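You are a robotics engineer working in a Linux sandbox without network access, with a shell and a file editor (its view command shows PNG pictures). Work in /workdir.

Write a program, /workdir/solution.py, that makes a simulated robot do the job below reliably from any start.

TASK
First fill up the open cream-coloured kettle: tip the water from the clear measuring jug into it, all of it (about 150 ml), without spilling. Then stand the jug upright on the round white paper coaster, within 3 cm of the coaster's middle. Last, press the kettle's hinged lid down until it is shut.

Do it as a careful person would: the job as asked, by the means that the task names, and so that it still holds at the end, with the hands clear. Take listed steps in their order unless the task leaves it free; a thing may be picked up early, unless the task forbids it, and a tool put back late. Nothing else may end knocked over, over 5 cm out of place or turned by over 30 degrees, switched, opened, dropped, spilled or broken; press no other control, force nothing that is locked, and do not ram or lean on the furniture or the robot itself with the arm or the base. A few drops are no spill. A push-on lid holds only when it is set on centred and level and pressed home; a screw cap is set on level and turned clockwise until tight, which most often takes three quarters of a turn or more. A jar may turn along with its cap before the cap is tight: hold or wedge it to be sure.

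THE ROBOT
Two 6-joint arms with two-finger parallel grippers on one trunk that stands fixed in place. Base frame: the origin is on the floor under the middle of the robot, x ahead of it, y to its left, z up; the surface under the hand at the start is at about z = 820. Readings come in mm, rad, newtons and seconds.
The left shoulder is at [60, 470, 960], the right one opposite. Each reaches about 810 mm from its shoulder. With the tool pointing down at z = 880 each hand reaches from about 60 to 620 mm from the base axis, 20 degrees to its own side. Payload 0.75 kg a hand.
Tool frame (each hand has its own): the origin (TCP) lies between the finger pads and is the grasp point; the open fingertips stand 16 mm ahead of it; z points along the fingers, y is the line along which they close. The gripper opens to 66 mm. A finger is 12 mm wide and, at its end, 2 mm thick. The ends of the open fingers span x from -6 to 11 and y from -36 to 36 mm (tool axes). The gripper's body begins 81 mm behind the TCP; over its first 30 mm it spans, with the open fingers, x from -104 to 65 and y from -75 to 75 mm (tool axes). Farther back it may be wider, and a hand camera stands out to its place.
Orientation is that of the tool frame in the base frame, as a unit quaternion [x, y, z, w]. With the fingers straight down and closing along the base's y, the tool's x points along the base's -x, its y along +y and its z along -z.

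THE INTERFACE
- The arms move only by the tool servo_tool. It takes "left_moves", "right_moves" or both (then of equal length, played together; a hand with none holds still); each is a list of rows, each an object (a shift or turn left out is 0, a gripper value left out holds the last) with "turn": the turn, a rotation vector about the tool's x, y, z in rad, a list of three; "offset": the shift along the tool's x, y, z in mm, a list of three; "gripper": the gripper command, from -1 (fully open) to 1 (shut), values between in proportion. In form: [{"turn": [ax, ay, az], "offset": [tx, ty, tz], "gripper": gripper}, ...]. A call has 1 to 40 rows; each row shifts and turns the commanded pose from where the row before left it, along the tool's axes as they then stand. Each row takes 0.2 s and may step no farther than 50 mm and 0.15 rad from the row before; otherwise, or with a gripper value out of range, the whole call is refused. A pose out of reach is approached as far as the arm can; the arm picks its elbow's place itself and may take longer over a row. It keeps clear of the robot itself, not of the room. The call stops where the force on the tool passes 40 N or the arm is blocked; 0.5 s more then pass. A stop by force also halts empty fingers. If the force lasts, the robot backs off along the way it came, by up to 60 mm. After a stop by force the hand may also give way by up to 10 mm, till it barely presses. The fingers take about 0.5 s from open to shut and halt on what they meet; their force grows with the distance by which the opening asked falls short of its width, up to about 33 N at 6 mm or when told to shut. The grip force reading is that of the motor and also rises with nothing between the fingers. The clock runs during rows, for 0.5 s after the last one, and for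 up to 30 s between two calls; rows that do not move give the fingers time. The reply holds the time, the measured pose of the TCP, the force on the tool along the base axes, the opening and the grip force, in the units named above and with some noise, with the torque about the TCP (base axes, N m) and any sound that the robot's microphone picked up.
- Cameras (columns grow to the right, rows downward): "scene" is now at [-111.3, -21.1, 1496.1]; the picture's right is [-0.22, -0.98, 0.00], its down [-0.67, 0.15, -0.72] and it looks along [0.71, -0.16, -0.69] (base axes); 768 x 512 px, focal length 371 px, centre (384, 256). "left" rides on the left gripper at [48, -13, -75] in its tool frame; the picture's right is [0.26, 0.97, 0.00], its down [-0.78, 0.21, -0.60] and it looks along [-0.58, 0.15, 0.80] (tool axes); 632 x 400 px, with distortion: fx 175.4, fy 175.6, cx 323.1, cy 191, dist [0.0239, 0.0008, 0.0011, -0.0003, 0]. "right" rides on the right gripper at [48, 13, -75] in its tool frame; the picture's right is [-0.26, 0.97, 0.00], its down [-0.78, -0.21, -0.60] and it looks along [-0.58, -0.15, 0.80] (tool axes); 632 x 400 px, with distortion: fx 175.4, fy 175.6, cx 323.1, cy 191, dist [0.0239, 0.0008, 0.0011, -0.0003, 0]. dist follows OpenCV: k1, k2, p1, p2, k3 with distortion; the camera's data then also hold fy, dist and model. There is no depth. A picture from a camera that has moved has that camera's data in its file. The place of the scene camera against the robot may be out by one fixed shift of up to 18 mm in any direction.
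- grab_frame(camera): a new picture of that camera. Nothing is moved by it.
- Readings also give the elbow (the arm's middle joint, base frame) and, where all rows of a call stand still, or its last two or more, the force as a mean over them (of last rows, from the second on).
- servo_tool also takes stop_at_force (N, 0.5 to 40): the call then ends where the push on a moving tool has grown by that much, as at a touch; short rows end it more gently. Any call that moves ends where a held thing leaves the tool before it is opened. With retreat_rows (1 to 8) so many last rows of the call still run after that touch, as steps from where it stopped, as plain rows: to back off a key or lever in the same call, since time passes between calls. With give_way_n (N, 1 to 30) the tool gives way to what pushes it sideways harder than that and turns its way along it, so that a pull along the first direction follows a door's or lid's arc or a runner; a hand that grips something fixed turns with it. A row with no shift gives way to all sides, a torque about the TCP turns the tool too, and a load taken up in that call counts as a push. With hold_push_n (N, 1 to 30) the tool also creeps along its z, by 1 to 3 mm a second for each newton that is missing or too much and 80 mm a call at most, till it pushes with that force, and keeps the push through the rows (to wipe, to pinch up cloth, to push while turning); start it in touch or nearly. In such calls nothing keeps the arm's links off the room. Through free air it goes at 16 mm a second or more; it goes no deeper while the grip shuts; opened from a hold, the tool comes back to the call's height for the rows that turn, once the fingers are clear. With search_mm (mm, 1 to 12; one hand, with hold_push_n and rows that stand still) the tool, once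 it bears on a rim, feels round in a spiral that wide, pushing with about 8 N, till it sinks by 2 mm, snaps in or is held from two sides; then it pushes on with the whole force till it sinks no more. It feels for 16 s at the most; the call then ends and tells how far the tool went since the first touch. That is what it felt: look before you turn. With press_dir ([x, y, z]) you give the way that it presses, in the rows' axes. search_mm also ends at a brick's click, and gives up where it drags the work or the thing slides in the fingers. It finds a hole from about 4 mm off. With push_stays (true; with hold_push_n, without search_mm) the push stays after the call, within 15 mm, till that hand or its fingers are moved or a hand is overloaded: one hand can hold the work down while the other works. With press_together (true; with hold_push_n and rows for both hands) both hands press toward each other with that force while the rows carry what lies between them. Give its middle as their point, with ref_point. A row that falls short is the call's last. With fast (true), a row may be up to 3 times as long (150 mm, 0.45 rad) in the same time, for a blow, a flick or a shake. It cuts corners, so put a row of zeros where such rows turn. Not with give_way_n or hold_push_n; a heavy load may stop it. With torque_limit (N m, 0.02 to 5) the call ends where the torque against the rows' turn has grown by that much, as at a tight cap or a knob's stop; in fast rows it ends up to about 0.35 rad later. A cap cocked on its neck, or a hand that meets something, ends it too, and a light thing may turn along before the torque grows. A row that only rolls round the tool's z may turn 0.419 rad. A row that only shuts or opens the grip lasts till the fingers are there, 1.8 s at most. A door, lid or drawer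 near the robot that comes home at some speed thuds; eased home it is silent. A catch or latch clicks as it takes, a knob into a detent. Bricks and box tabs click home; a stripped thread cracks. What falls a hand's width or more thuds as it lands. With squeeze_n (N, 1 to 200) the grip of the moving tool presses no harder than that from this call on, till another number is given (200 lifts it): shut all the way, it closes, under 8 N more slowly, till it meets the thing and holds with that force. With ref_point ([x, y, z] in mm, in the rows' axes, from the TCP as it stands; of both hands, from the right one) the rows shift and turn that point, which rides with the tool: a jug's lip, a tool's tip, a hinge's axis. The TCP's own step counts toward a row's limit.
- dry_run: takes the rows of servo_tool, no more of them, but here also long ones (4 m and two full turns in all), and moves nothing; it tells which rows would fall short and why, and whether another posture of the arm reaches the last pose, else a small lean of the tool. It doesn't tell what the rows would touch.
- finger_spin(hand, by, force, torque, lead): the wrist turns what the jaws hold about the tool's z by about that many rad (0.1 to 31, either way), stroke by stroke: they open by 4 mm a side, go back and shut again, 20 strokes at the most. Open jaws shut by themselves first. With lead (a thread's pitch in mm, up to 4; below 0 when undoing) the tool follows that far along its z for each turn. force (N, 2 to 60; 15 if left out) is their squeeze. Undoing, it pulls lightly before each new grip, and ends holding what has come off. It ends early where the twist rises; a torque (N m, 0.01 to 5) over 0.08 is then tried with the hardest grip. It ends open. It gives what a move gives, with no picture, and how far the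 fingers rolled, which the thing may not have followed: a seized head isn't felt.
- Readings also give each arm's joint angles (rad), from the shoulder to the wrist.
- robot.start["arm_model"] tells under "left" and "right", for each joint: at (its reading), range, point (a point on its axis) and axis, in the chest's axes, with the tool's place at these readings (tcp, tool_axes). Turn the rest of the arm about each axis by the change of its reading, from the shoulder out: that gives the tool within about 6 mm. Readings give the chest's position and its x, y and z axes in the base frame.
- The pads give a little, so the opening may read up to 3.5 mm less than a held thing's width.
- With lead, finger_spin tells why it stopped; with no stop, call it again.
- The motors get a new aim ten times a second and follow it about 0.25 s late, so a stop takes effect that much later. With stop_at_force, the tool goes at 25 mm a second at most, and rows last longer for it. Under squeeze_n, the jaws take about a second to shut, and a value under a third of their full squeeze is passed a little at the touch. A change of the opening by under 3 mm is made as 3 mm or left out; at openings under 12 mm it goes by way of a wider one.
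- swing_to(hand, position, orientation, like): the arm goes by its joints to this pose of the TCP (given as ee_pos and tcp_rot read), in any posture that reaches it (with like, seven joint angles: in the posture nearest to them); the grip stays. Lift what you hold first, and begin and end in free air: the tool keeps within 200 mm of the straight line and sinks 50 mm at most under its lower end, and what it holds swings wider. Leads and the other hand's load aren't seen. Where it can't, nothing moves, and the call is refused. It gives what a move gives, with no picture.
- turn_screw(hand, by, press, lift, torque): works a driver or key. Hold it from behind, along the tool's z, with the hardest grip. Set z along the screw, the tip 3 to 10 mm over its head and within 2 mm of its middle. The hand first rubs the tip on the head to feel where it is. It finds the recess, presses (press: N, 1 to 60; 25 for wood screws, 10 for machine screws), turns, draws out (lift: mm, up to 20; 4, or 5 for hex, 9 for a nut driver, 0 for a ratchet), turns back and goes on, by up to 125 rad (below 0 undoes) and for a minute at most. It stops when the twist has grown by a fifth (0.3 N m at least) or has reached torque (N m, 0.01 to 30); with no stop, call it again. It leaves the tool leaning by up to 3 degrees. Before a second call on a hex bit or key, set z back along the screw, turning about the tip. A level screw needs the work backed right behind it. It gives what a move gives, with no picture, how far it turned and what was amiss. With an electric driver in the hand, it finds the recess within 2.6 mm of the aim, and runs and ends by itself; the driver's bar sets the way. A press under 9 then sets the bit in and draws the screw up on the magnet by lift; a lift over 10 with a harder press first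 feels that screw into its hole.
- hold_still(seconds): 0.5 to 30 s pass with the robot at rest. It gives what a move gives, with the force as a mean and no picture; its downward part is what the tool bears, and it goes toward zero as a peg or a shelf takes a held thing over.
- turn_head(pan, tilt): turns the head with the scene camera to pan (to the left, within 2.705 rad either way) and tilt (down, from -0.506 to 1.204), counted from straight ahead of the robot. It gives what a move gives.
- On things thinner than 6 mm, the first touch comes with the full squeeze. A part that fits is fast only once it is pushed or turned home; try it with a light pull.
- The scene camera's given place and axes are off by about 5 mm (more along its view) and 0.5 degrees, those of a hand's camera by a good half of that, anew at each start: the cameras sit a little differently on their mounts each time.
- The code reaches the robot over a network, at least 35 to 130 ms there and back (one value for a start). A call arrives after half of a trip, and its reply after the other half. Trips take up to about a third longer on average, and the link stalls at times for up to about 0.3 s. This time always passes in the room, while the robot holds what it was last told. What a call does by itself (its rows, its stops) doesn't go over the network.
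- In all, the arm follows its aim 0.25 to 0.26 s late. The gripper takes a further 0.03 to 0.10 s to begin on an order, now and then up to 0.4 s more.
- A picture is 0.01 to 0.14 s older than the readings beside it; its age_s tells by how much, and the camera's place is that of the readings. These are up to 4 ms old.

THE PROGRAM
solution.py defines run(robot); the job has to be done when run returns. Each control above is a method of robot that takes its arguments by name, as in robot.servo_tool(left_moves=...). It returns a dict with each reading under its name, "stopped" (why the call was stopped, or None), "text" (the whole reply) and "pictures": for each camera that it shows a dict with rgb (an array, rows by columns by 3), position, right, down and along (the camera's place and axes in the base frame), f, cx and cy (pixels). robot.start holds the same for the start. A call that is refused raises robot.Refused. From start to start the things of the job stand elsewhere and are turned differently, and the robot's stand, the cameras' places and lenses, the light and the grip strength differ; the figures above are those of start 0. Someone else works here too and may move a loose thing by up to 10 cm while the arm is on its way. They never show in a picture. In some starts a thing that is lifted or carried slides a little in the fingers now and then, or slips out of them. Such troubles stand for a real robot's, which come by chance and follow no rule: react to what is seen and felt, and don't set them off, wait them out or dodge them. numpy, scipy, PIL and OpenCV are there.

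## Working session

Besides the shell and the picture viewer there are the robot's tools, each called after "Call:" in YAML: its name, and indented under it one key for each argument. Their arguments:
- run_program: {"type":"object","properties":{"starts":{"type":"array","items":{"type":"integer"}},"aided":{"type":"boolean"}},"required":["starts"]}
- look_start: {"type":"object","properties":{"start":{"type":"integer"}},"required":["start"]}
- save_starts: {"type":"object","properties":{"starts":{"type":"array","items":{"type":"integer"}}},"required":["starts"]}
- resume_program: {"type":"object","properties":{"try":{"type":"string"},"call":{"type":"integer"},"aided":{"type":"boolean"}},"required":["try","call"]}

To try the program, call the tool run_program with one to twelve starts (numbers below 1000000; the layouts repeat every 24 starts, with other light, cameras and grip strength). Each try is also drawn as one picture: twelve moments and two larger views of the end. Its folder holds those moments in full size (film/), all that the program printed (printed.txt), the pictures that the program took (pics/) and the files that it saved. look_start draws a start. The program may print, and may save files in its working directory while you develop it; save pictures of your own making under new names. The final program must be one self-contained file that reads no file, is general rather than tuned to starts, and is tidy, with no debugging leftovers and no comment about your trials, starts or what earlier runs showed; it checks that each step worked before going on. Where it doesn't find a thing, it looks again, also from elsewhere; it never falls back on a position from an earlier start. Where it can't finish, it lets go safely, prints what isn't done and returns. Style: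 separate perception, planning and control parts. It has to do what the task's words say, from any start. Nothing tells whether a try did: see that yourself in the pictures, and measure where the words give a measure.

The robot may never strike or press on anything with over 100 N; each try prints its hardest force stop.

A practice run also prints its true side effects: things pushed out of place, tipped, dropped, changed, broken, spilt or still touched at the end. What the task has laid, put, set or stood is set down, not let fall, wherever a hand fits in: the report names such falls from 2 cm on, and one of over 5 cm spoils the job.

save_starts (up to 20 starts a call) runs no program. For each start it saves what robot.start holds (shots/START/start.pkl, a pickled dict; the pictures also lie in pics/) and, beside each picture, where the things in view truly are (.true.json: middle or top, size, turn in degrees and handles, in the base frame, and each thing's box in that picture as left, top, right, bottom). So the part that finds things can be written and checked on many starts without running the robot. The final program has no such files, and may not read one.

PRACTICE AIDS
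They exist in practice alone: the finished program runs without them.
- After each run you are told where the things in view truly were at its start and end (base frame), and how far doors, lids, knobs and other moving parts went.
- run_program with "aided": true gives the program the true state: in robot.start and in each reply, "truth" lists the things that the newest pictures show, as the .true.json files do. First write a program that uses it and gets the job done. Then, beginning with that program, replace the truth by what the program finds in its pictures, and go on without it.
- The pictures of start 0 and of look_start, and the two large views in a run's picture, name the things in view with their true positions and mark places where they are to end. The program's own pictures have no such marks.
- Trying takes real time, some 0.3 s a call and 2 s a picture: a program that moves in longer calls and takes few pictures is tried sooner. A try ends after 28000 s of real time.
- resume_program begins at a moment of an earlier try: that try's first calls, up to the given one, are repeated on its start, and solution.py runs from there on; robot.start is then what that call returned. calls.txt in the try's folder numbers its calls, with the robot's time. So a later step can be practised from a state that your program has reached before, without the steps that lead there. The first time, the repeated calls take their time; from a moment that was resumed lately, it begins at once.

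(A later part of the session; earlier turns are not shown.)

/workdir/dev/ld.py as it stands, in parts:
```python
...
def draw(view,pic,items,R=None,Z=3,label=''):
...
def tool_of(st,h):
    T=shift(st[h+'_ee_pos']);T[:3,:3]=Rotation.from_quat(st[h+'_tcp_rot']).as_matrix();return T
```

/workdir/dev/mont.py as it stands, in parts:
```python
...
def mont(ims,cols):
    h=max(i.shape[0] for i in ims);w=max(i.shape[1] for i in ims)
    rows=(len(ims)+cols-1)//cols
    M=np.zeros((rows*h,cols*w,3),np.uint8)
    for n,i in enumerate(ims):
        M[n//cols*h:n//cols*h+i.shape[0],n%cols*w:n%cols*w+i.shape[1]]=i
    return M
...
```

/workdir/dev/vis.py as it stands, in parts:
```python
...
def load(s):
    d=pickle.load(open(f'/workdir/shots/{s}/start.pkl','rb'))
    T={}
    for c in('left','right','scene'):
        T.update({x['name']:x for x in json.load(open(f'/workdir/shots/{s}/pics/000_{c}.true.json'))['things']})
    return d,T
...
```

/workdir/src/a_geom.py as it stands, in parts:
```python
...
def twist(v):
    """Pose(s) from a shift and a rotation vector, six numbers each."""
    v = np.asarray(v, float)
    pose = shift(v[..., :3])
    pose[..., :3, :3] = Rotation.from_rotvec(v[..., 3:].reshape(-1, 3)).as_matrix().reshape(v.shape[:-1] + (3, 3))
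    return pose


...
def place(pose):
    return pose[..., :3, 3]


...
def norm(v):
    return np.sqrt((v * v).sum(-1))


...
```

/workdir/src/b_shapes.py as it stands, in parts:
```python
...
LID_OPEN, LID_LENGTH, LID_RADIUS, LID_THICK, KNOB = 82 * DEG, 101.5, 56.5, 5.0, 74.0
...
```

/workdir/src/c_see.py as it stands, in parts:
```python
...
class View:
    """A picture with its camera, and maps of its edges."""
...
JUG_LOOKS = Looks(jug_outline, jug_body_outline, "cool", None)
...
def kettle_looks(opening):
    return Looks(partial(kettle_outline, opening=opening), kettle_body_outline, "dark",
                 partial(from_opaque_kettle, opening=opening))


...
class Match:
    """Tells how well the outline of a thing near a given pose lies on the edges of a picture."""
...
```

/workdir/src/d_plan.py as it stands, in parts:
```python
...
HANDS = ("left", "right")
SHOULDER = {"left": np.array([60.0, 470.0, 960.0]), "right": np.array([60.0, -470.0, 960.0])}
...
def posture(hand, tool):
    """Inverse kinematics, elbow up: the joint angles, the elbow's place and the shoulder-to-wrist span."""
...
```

View /workdir/runs/010_start2/film.png

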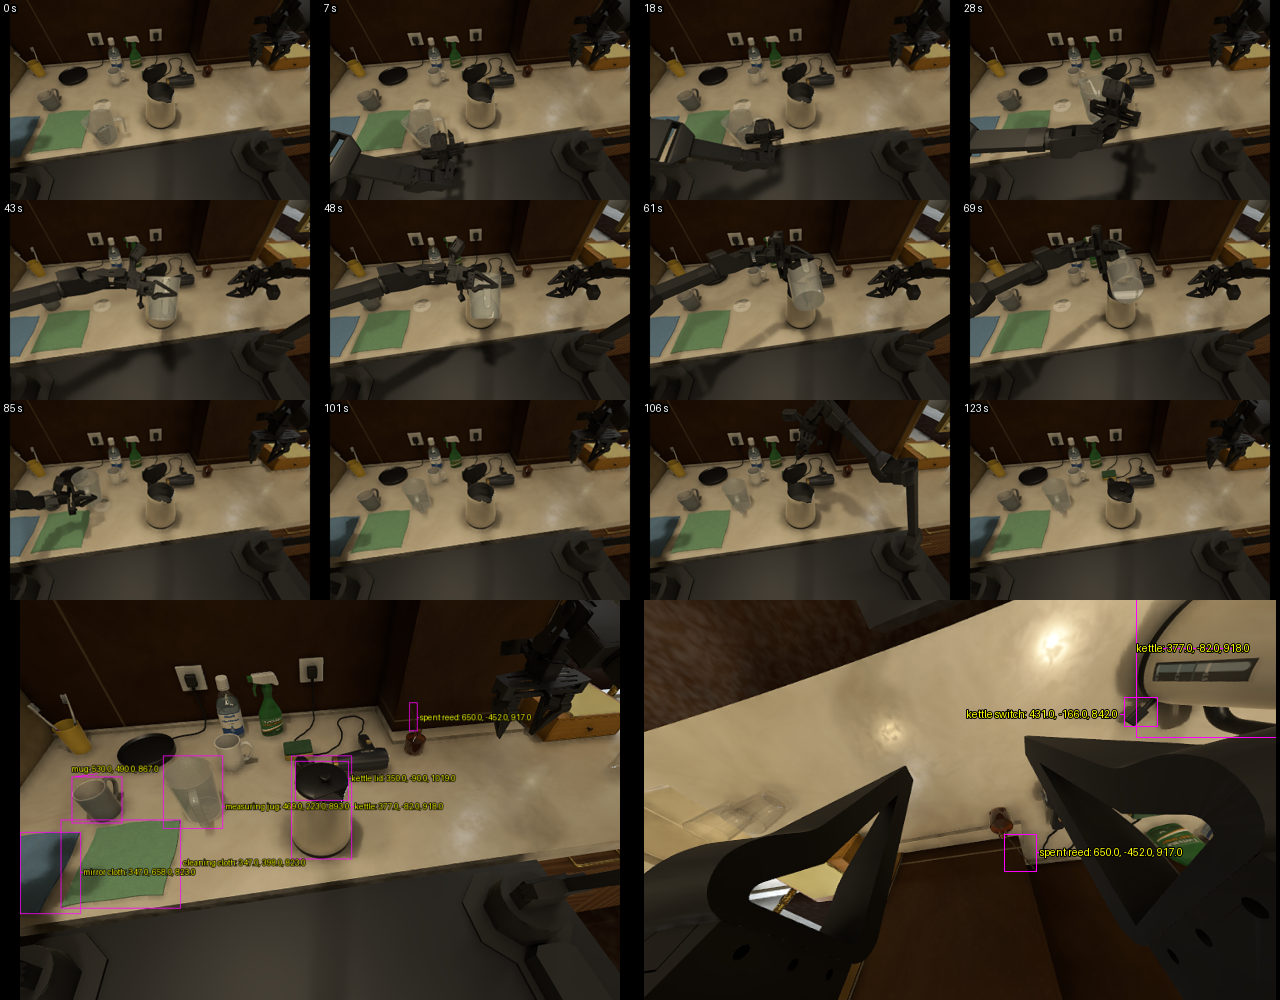

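```bash
cd /workdir/dev && cat > lagj.py <<'E'
from ld import *
def moves(run):
    L=pickle.load(open(glob.glob(f'/workdir/runs/{run}*/log.pkl')[0],'rb'))
    aim={h:tool_of(L[0][3],h) for h in HANDS}
    for i,(n,t,k,d) in enumerate(L):
        if n!='servo_tool': continue
        for h in HANDS:
            rows=k.get(h+'_moves')
            if not rows: continue
            P=[aim[h]]
            for r in rows: P.append(P[-1]@twist(np.r_[r['offset'],r['turn']]))
            aim[h]=P[-1]
            if d['stopped'] or 'out of reach' in d['text']: aim[h]=tool_of(d,h);continue
            yield i,t,h,np.array(P),d
if __name__=='__main__':
  for run in sys.argv[1:]:
    last={}
    for i,t,h,P,d in moves(run):
        qa=posture(h,P)[0];qr=posture(h,tool_of(d,h))[0];dq=qa[-1]-qa[max(0,len(qa)-6)]
        print(i,t[:8].ljust(8),h[0],'lag',' '.join(f'{x:5.1f}' for x in (qa[-1]-qr)*1000),' dq',' '.join(f'{x:4.0f}' for x in dq*1000),' reach',round(np.hypot(*(place(P[-1])-SHOULDER[h])[:2])),'w',d[h+'_grip_width'])
E
python3 lagj.py 010_start2 010_start4
```

```text
2 travel   l lag  -8.1  -0.8   6.7  -2.8  -5.7  -5.2  dq -156  262  253  108  -84 -256  reach 414 w 30.0
5 travel   l lag  -0.7  -1.0  -2.0  -1.9   0.5   4.4  dq  -42   83   93   -3  146   67  reach 417 w 30.0
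8 take     l lag  -6.3   0.6 -11.1  -5.6   1.5  -2.5  dq  -17  118  -10   -5    9 -109  reach 416 w 30.0
10 take     l lag  -0.1  -5.7  -7.9  -6.6  -6.4   5.2  dq   53   -7    5   26  -52   11  reach 425 w 30.0
12 take     l lag  -0.2  -7.8  -3.8  -7.8  -7.6   1.4  dq   78    2    9   57  -61   -5  reach 446 w 30.0
14 take     l lag  -1.4  -8.1  -4.5  -9.7  -7.7   2.5  dq    0   -0   -0    0   -0    0  reach 446 w 5.5
16 take     l lag  -3.8 -48.6 -12.8  -6.8   6.1  26.7  dq    0  -88   -9  -15   13   96  reach 446 w 5.5
17 take     l lag  -4.4 -45.8 -12.3  -0.1   7.9  22.6  dq   -2  -39  -11    4   13   25  reach 447 w 5.5
20 carry    l lag   5.6 -51.0 -20.8  -3.5  -9.9  26.4  dq   -6  -58 -211 -155 -202  318  reach 566 w 5.5
23 travel   r lag  -1.9 -21.2  10.1   3.6   3.6   7.5  dq  -57  -23  119  163  138  386  reach 241 w 65.9
26 travel   l lag   9.3 -35.9  -1.8 -21.4  12.6   6.9  dq  101   -1  156 -504  163  435  reach 570 w 3.6
29 travel   l lag   8.7  -6.2 -16.2 -25.9   7.3   3.7  dq   23   16  -30  -13   34  -71  reach 583 w 3.6
32 travel   l lag   6.0  -6.7 -15.0 -28.4   3.6   2.1  dq   22   19  -33  -12   29  -70  reach 597 w 3.6
35 travel   l lag   6.2  -5.8 -12.2 -27.8   3.9  -0.4  dq   23   23  -35  -15   26  -69  reach 602 w 3.6
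38 travel   l lag   6.8   0.4 -14.7 -27.2   9.3   0.1  dq   22   29  -43  -13   21  -78  reach 613 w 3.5
41 travel   l lag   6.2   0.2 -13.8 -25.0   3.1  -4.7  dq   19   32  -41  -17   13  -71  reach 626 w 3.5
45 travel   l lag  -2.8 -43.5   0.1 -18.6  -8.8  11.9  dq  -91  -56  109   41 -135  285  reach 573 w 3.5
46 travel   r lag  11.3 -17.4 -12.5  -3.6   8.7   3.0  dq   83  -86 -137 -202  165 -407  reach 241 w 65.9
48 carry    l lag   0.3  -2.0  -8.1  -2.9   4.0   7.1  dq  314  132  -52  223  192  204  reach 417 w 3.5
51 carry    l lag  -5.0   6.5  -6.4 -15.7  11.1  14.8  dq  -48  158  -14 -113   45  177  reach 433 w 3.5
52 touch_do l lag  -1.9   5.0  -1.0 -11.8  13.2  14.9  dq    0   72    4  -33   27   79  reach 433 w 3.5
53 touch_do l lag  -1.4   9.7   0.2 -10.0   9.9   4.8  dq   -0   20    0   -8    7   20  reach 433 w 3.5
54 touch_do l lag  -1.4  18.7  -0.2  -5.9   4.8  -3.4  dq    0   20   -0   -8    7   20  reach 433 w 3.5
55 let_go   l lag  -2.0  18.1   0.9  -8.4   3.8  -4.3  dq    0    0    0    0    0    0  reach 433 w 30.5
56 withdraw l lag   1.8 -22.5  13.0  -9.1   9.2   2.7  dq  142  -57   44  137   60  -31  reach 389 w 30.5
57 travel   l lag  -3.4 -18.7  -7.6   7.3   4.3  -5.6  dq  -13 -249 -166  288  151 -351  reach 242 w 65.9
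59 travel   r lag  -3.0  -2.3  -3.2  10.9  -3.9  -4.6  dq   82  473 -544  175  -32 -142  reach 530 w 65.9
62 travel   r lag  -2.9  -7.0  -4.4   4.1   1.9   0.6  dq    0    0    0    0    0    0  reach 530 w 0.0
63 travel   r lag  -5.0 -45.8  12.8  15.9 -10.0  -5.9  dq   -4  -76  268   30 -192  -75  reach 531 w 0.0
64 travel   r lag  -4.1 -45.2   9.1  15.1  -4.4  -8.2  dq   -2  -33    6   12   -8   -4  reach 527 w 0.0
65 travel   r lag  -1.4 -30.5   7.9  17.6  -6.9 -10.0  dq   21  -53  162    4 -110  -11  reach 428 w 0.0
66 travel   r lag   0.6  18.9  10.6  11.4  -6.4  -7.3  dq    5   43   55   -0  -60   -9  reach 432 w 0.0
67 travel   r lag  -4.4   4.9 -14.9  16.1   7.6  -5.2  dq    0    4 -181  -17  172   50  reach 432 w 0.0
68 travel   r lag   2.0 -18.1   5.5   0.3   3.7   5.6  dq -347  -73   22  121  226  142  reach 239 w 65.8
2 travel   r lag   2.0  -7.5 -10.1  -1.2  -6.2   1.4  dq  148  336  -97 -139  -92  268  reach 528 w 29.9
5 take     r lag   0.0  -6.6 -10.3   4.7  -5.8  -1.4  dq  -93   40  -54   -4  -60   -8  reach 551 w 29.9
7 take     r lag   1.6  -8.3  -2.8   3.3  -3.2   8.7  dq  -47   15  -11  -15  -39    9  reach 560 w 29.9
9 take     r lag   1.1  -9.6  -4.1   8.9  -9.6  -5.3  dq  -65   37  -53  -21  -47  -24  reach 586 w 29.9
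11 take     r lag   2.1  -8.7   1.0   2.5  -6.7   2.7  dq   -0   -0    0    0   -0   -0  reach 586 w 4.8
13 take     r lag   1.8 -59.0  -5.1   4.2   1.0  -0.5  dq    0  -65  -12   23   10  -80  reach 586 w 4.8
14 take     r lag   1.8 -62.5 -16.6   4.1   3.1  12.2  dq   -0  -45  -16    2    8   -8  reach 587 w 4.8
17 carry    r lag -13.5 -29.2  -7.1  -6.4 -10.5  -3.4  dq -123 -216  146  -26   35 -307  reach 278 w 4.1
20 travel   l lag  -5.1  -0.2  -6.8 -13.7   3.5  -2.6  dq -123   68  -20 -270 -210 -271  reach 592 w 66.0
23 travel   r lag  -6.5 -10.0   2.1  -8.0  -5.6   2.4  dq -171   16   95  -55  -91  -68  reach 304 w 4.1
26 travel   r lag  -8.9  -0.4  -8.7  -5.5  -4.6   4.9  dq   -2   30  -44  -10    8  -94  reach 327 w 4.1
29 travel   r lag  -8.2  -5.8 -10.3  -3.9  -8.4  -7.1  dq   -2   35  -51  -11    6  -96  reach 351 w 4.1
32 travel   r lag  -6.2   2.5 -18.4  -4.5  -0.7 -12.0  dq   -2   37  -51  -11    4  -88  reach 375 w 3.9
35 travel   r lag  -4.4   6.4 -23.3  -3.1   0.2 -14.2  dq   -2   43  -62  -14    1  -98  reach 405 w 3.9
38 travel   r lag  -5.0   0.6 -15.5  -4.6  -1.3 -10.7  dq   -1   48  -65  -14   -2  -98  reach 443 w 3.9
42 travel   r lag  -2.6 -28.5   4.9   5.7 -11.9  20.2  dq    7 -112  186   37  -36  390  reach 339 w 3.9
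43 travel   l lag  10.5 -19.9   1.3   3.7  -2.1  11.0  dq  356  -88  -48  310  210  485  reach 231 w 66.0
45 carry    r lag  -1.4  -4.8 -14.4  -2.4  -3.9  16.1  dq   -1  240  -79  -90  -28  357  reach 604 w 3.9
48 carry    r lag   1.6  -9.2   7.9  -3.4  -4.2  21.6  dq  -23    8   57  -20  -10  122  reach 598 w 3.9
49 touch_do r lag   3.0  -0.9  -6.9   2.3  -3.9   5.3  dq    0   49    1  -18    0   53  reach 598 w 3.9
50 touch_do r lag   5.1   5.2  -8.8   7.0  -2.7  -1.6  dq    0   12   -1   -4    0   12  reach 598 w 3.9
51 touch_do r lag   5.8  12.6  -6.9  13.7  -6.5   3.8  dq    0   12   -1   -4    0   12  reach 598 w 3.9
52 let_go   r lag   5.9  -4.8  -5.6  11.9  -6.9   3.0  dq    0    0    0   -0    0    0  reach 598 w 29.9
53 withdraw r lag   9.4 -52.2   6.8   6.7   3.0   4.0  dq   84  -34   51   45   68   19  reach 564 w 29.9
54 travel   r lag  -4.8  12.1 -11.2   4.5   8.3  -4.6  dq -300  184  -79  408   96 -358  reach 259 w 66.0
56 travel   l lag  -7.2  -2.4   5.9  -0.1  -1.7  -3.0  dq -110  249  153   88  -72 -178  reach 499 w 29.9
59 take     l lag   3.0  -3.7  -8.0  -2.6  -2.0   3.8  dq   79   59  -72   32    2   70  reach 517 w 29.9
61 take     l lag   2.2  -6.0  -4.8  -1.4  -7.0   0.0  dq   56   12  -11   26  -40    8  reach 528 w 29.9
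63 take     l lag   0.3  -2.8  -7.4  -2.4  -4.8   4.4  dq   69   14   -6   45  -68    4  reach 550 w 29.9
65 take     l lag  -5.0 -19.8   8.4   2.2  -8.5 -10.8  dq   -7  -15   29    7  -10  -16  reach 547 w 29.9
67 take     l lag  -5.0 -18.5   5.7   0.3  -6.2  -9.4  dq    0    0    0    0    0   -0  reach 547 w 6.2
69 take     l lag  -5.2 -48.8  -7.0  -5.9   3.8  10.3  dq   -0  -71  -10  -19    6   83  reach 547 w 6.2
70 take     l lag  -5.1 -50.0 -11.4  -5.1   6.6  11.1  dq   -0  -29  -15   -5   10   20  reach 547 w 6.2
72 carry    l lag   7.0  -7.5  -7.1   5.6 -12.8  13.2  dq  215   37  -73   83 -346  106  reach 710 w 5.5
75 carry    l lag   1.4  -5.8   5.8   5.8  -1.3   0.7  dq   10   42   30   86  -17  -82  reach 710 w 5.5
76 carry    l lag  -4.0  -3.2  -3.9  -7.4   6.7  15.5  dq   -6    3   10   -3   11   -9  reach 708 w 5.5
77 touch_do l lag  -3.2  -7.5   2.5   8.0   5.0  -5.8  dq   -0   34    7   57    8  -69  reach 708 w 5.5
78 touch_do l lag  -2.6  -4.3   3.5   3.6   4.1   3.6  dq    0   11    1   16    3  -19  reach 708 w 5.5
79 touch_do l lag  -1.1   1.5   2.8   0.8   3.1  -8.8  dq    0   11    0   15    3  -19  reach 708 w 5.5
80 let_go   l lag  -1.2  -5.2   3.2   3.5   1.0  -9.6  dq   -0   -0    0   -0    0    0  reach 708 w 29.7
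81 withdraw l lag  -5.9 -47.6   4.7  -4.8   2.5   0.7  dq  -51 -120  201   49   67  -98  reach 651 w 29.7
82 travel   l lag   4.8 -15.9   1.9  -4.6   8.0   4.8  dq  144 -300  244 -367  180  384  reach 227 w 65.5
84 travel   r lag  -5.8   1.1 -12.9   5.8  -0.6   2.6  dq  225  384 -515  -54   -4   65  reach 526 w 66.0
87 travel   r lag  -8.3  -1.2  -7.8   9.3   2.2   1.3  dq   -0    0   -0    0    0   -0  reach 526 w 0.0
88 travel   r lag  -6.7 -47.1  12.9  14.8 -14.9   0.4  dq  -19  -56  244   47 -218   37  reach 538 w 0.0
89 travel   r lag  -4.8 -43.9   8.2   7.8  -9.4   1.1  dq    2  -39    8    5  -11    1  reach 534 w 0.0
90 travel   r lag  -0.8 -32.1   5.9   2.3  -2.2   6.1  dq    1  -53  161  -13 -104   31  reach 422 w 0.0
91 travel   r lag  -4.0  34.1  19.0  16.8  -8.8   1.6  dq    6   43   55  -18  -55   24  reach 424 w 0.0
92 travel   r lag  -4.6   1.6  -8.1   8.9   1.2  -1.2  dq   -0   -7 -201   25  204  -60  reach 424 w 0.0
93 travel   r lag  -8.1 -21.8  -2.9   9.3   4.5  -6.8  dq -461 -284   71  243  212 -463  reach 249 w 66.0
```

```bash
cd /workdir/dev && cat > fitv.py <<'E'
from ld import *
# fitv.py out cols zoom run:idx[,idx] ...
out,cols,Z=sys.argv[1],int(sys.argv[2]),float(sys.argv[3]);ims=[]
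for spec in sys.argv[4:]:
    run,idx=spec.split(':');D=glob.glob(f'/workdir/runs/{run}')[0]
    L=pickle.load(open(D+'/log.pkl','rb'));F=pickle.load(open(D+'/fits.pkl','rb'))
    for n,poses,what,p0,p1,q in F:
        if str(n) not in idx.split(','): continue
        pics=[(c,p) for x in L[:n+1] for c,p in (x[3].get('pictures') or {}).items()][-3:]
        for pose in poses:
            c,p=min(pics[::-1],key=lambda cp:round(norm(np.array(cp[1]['position'])-place(pose))/60))
            v=View(p);v.pose=pose;looks=JUG_LOOKS if what=='jug' else kettle_looks(LID_OPEN)
            im=draw(v,p,[(Match(v,looks,p1),p1)],R=100 if c=='scene' else None,Z=Z*2 if c=='scene' else Z,label=f'{run} {n} {c} {what} q{q:.2f}')
            im=cv2.copyMakeBorder(im,0,0,0,max(0,int(632*Z)-im.shape[1]),0);ims.append(im[:int(400*Z),:int(632*Z)])
cv2.imwrite(out,vis.mont(ims,cols))
E
python3 fitv.py m1.png 3 1 010_start4:86 010_start2:61,28,13,15,49,4
```

```text
(no output)
```

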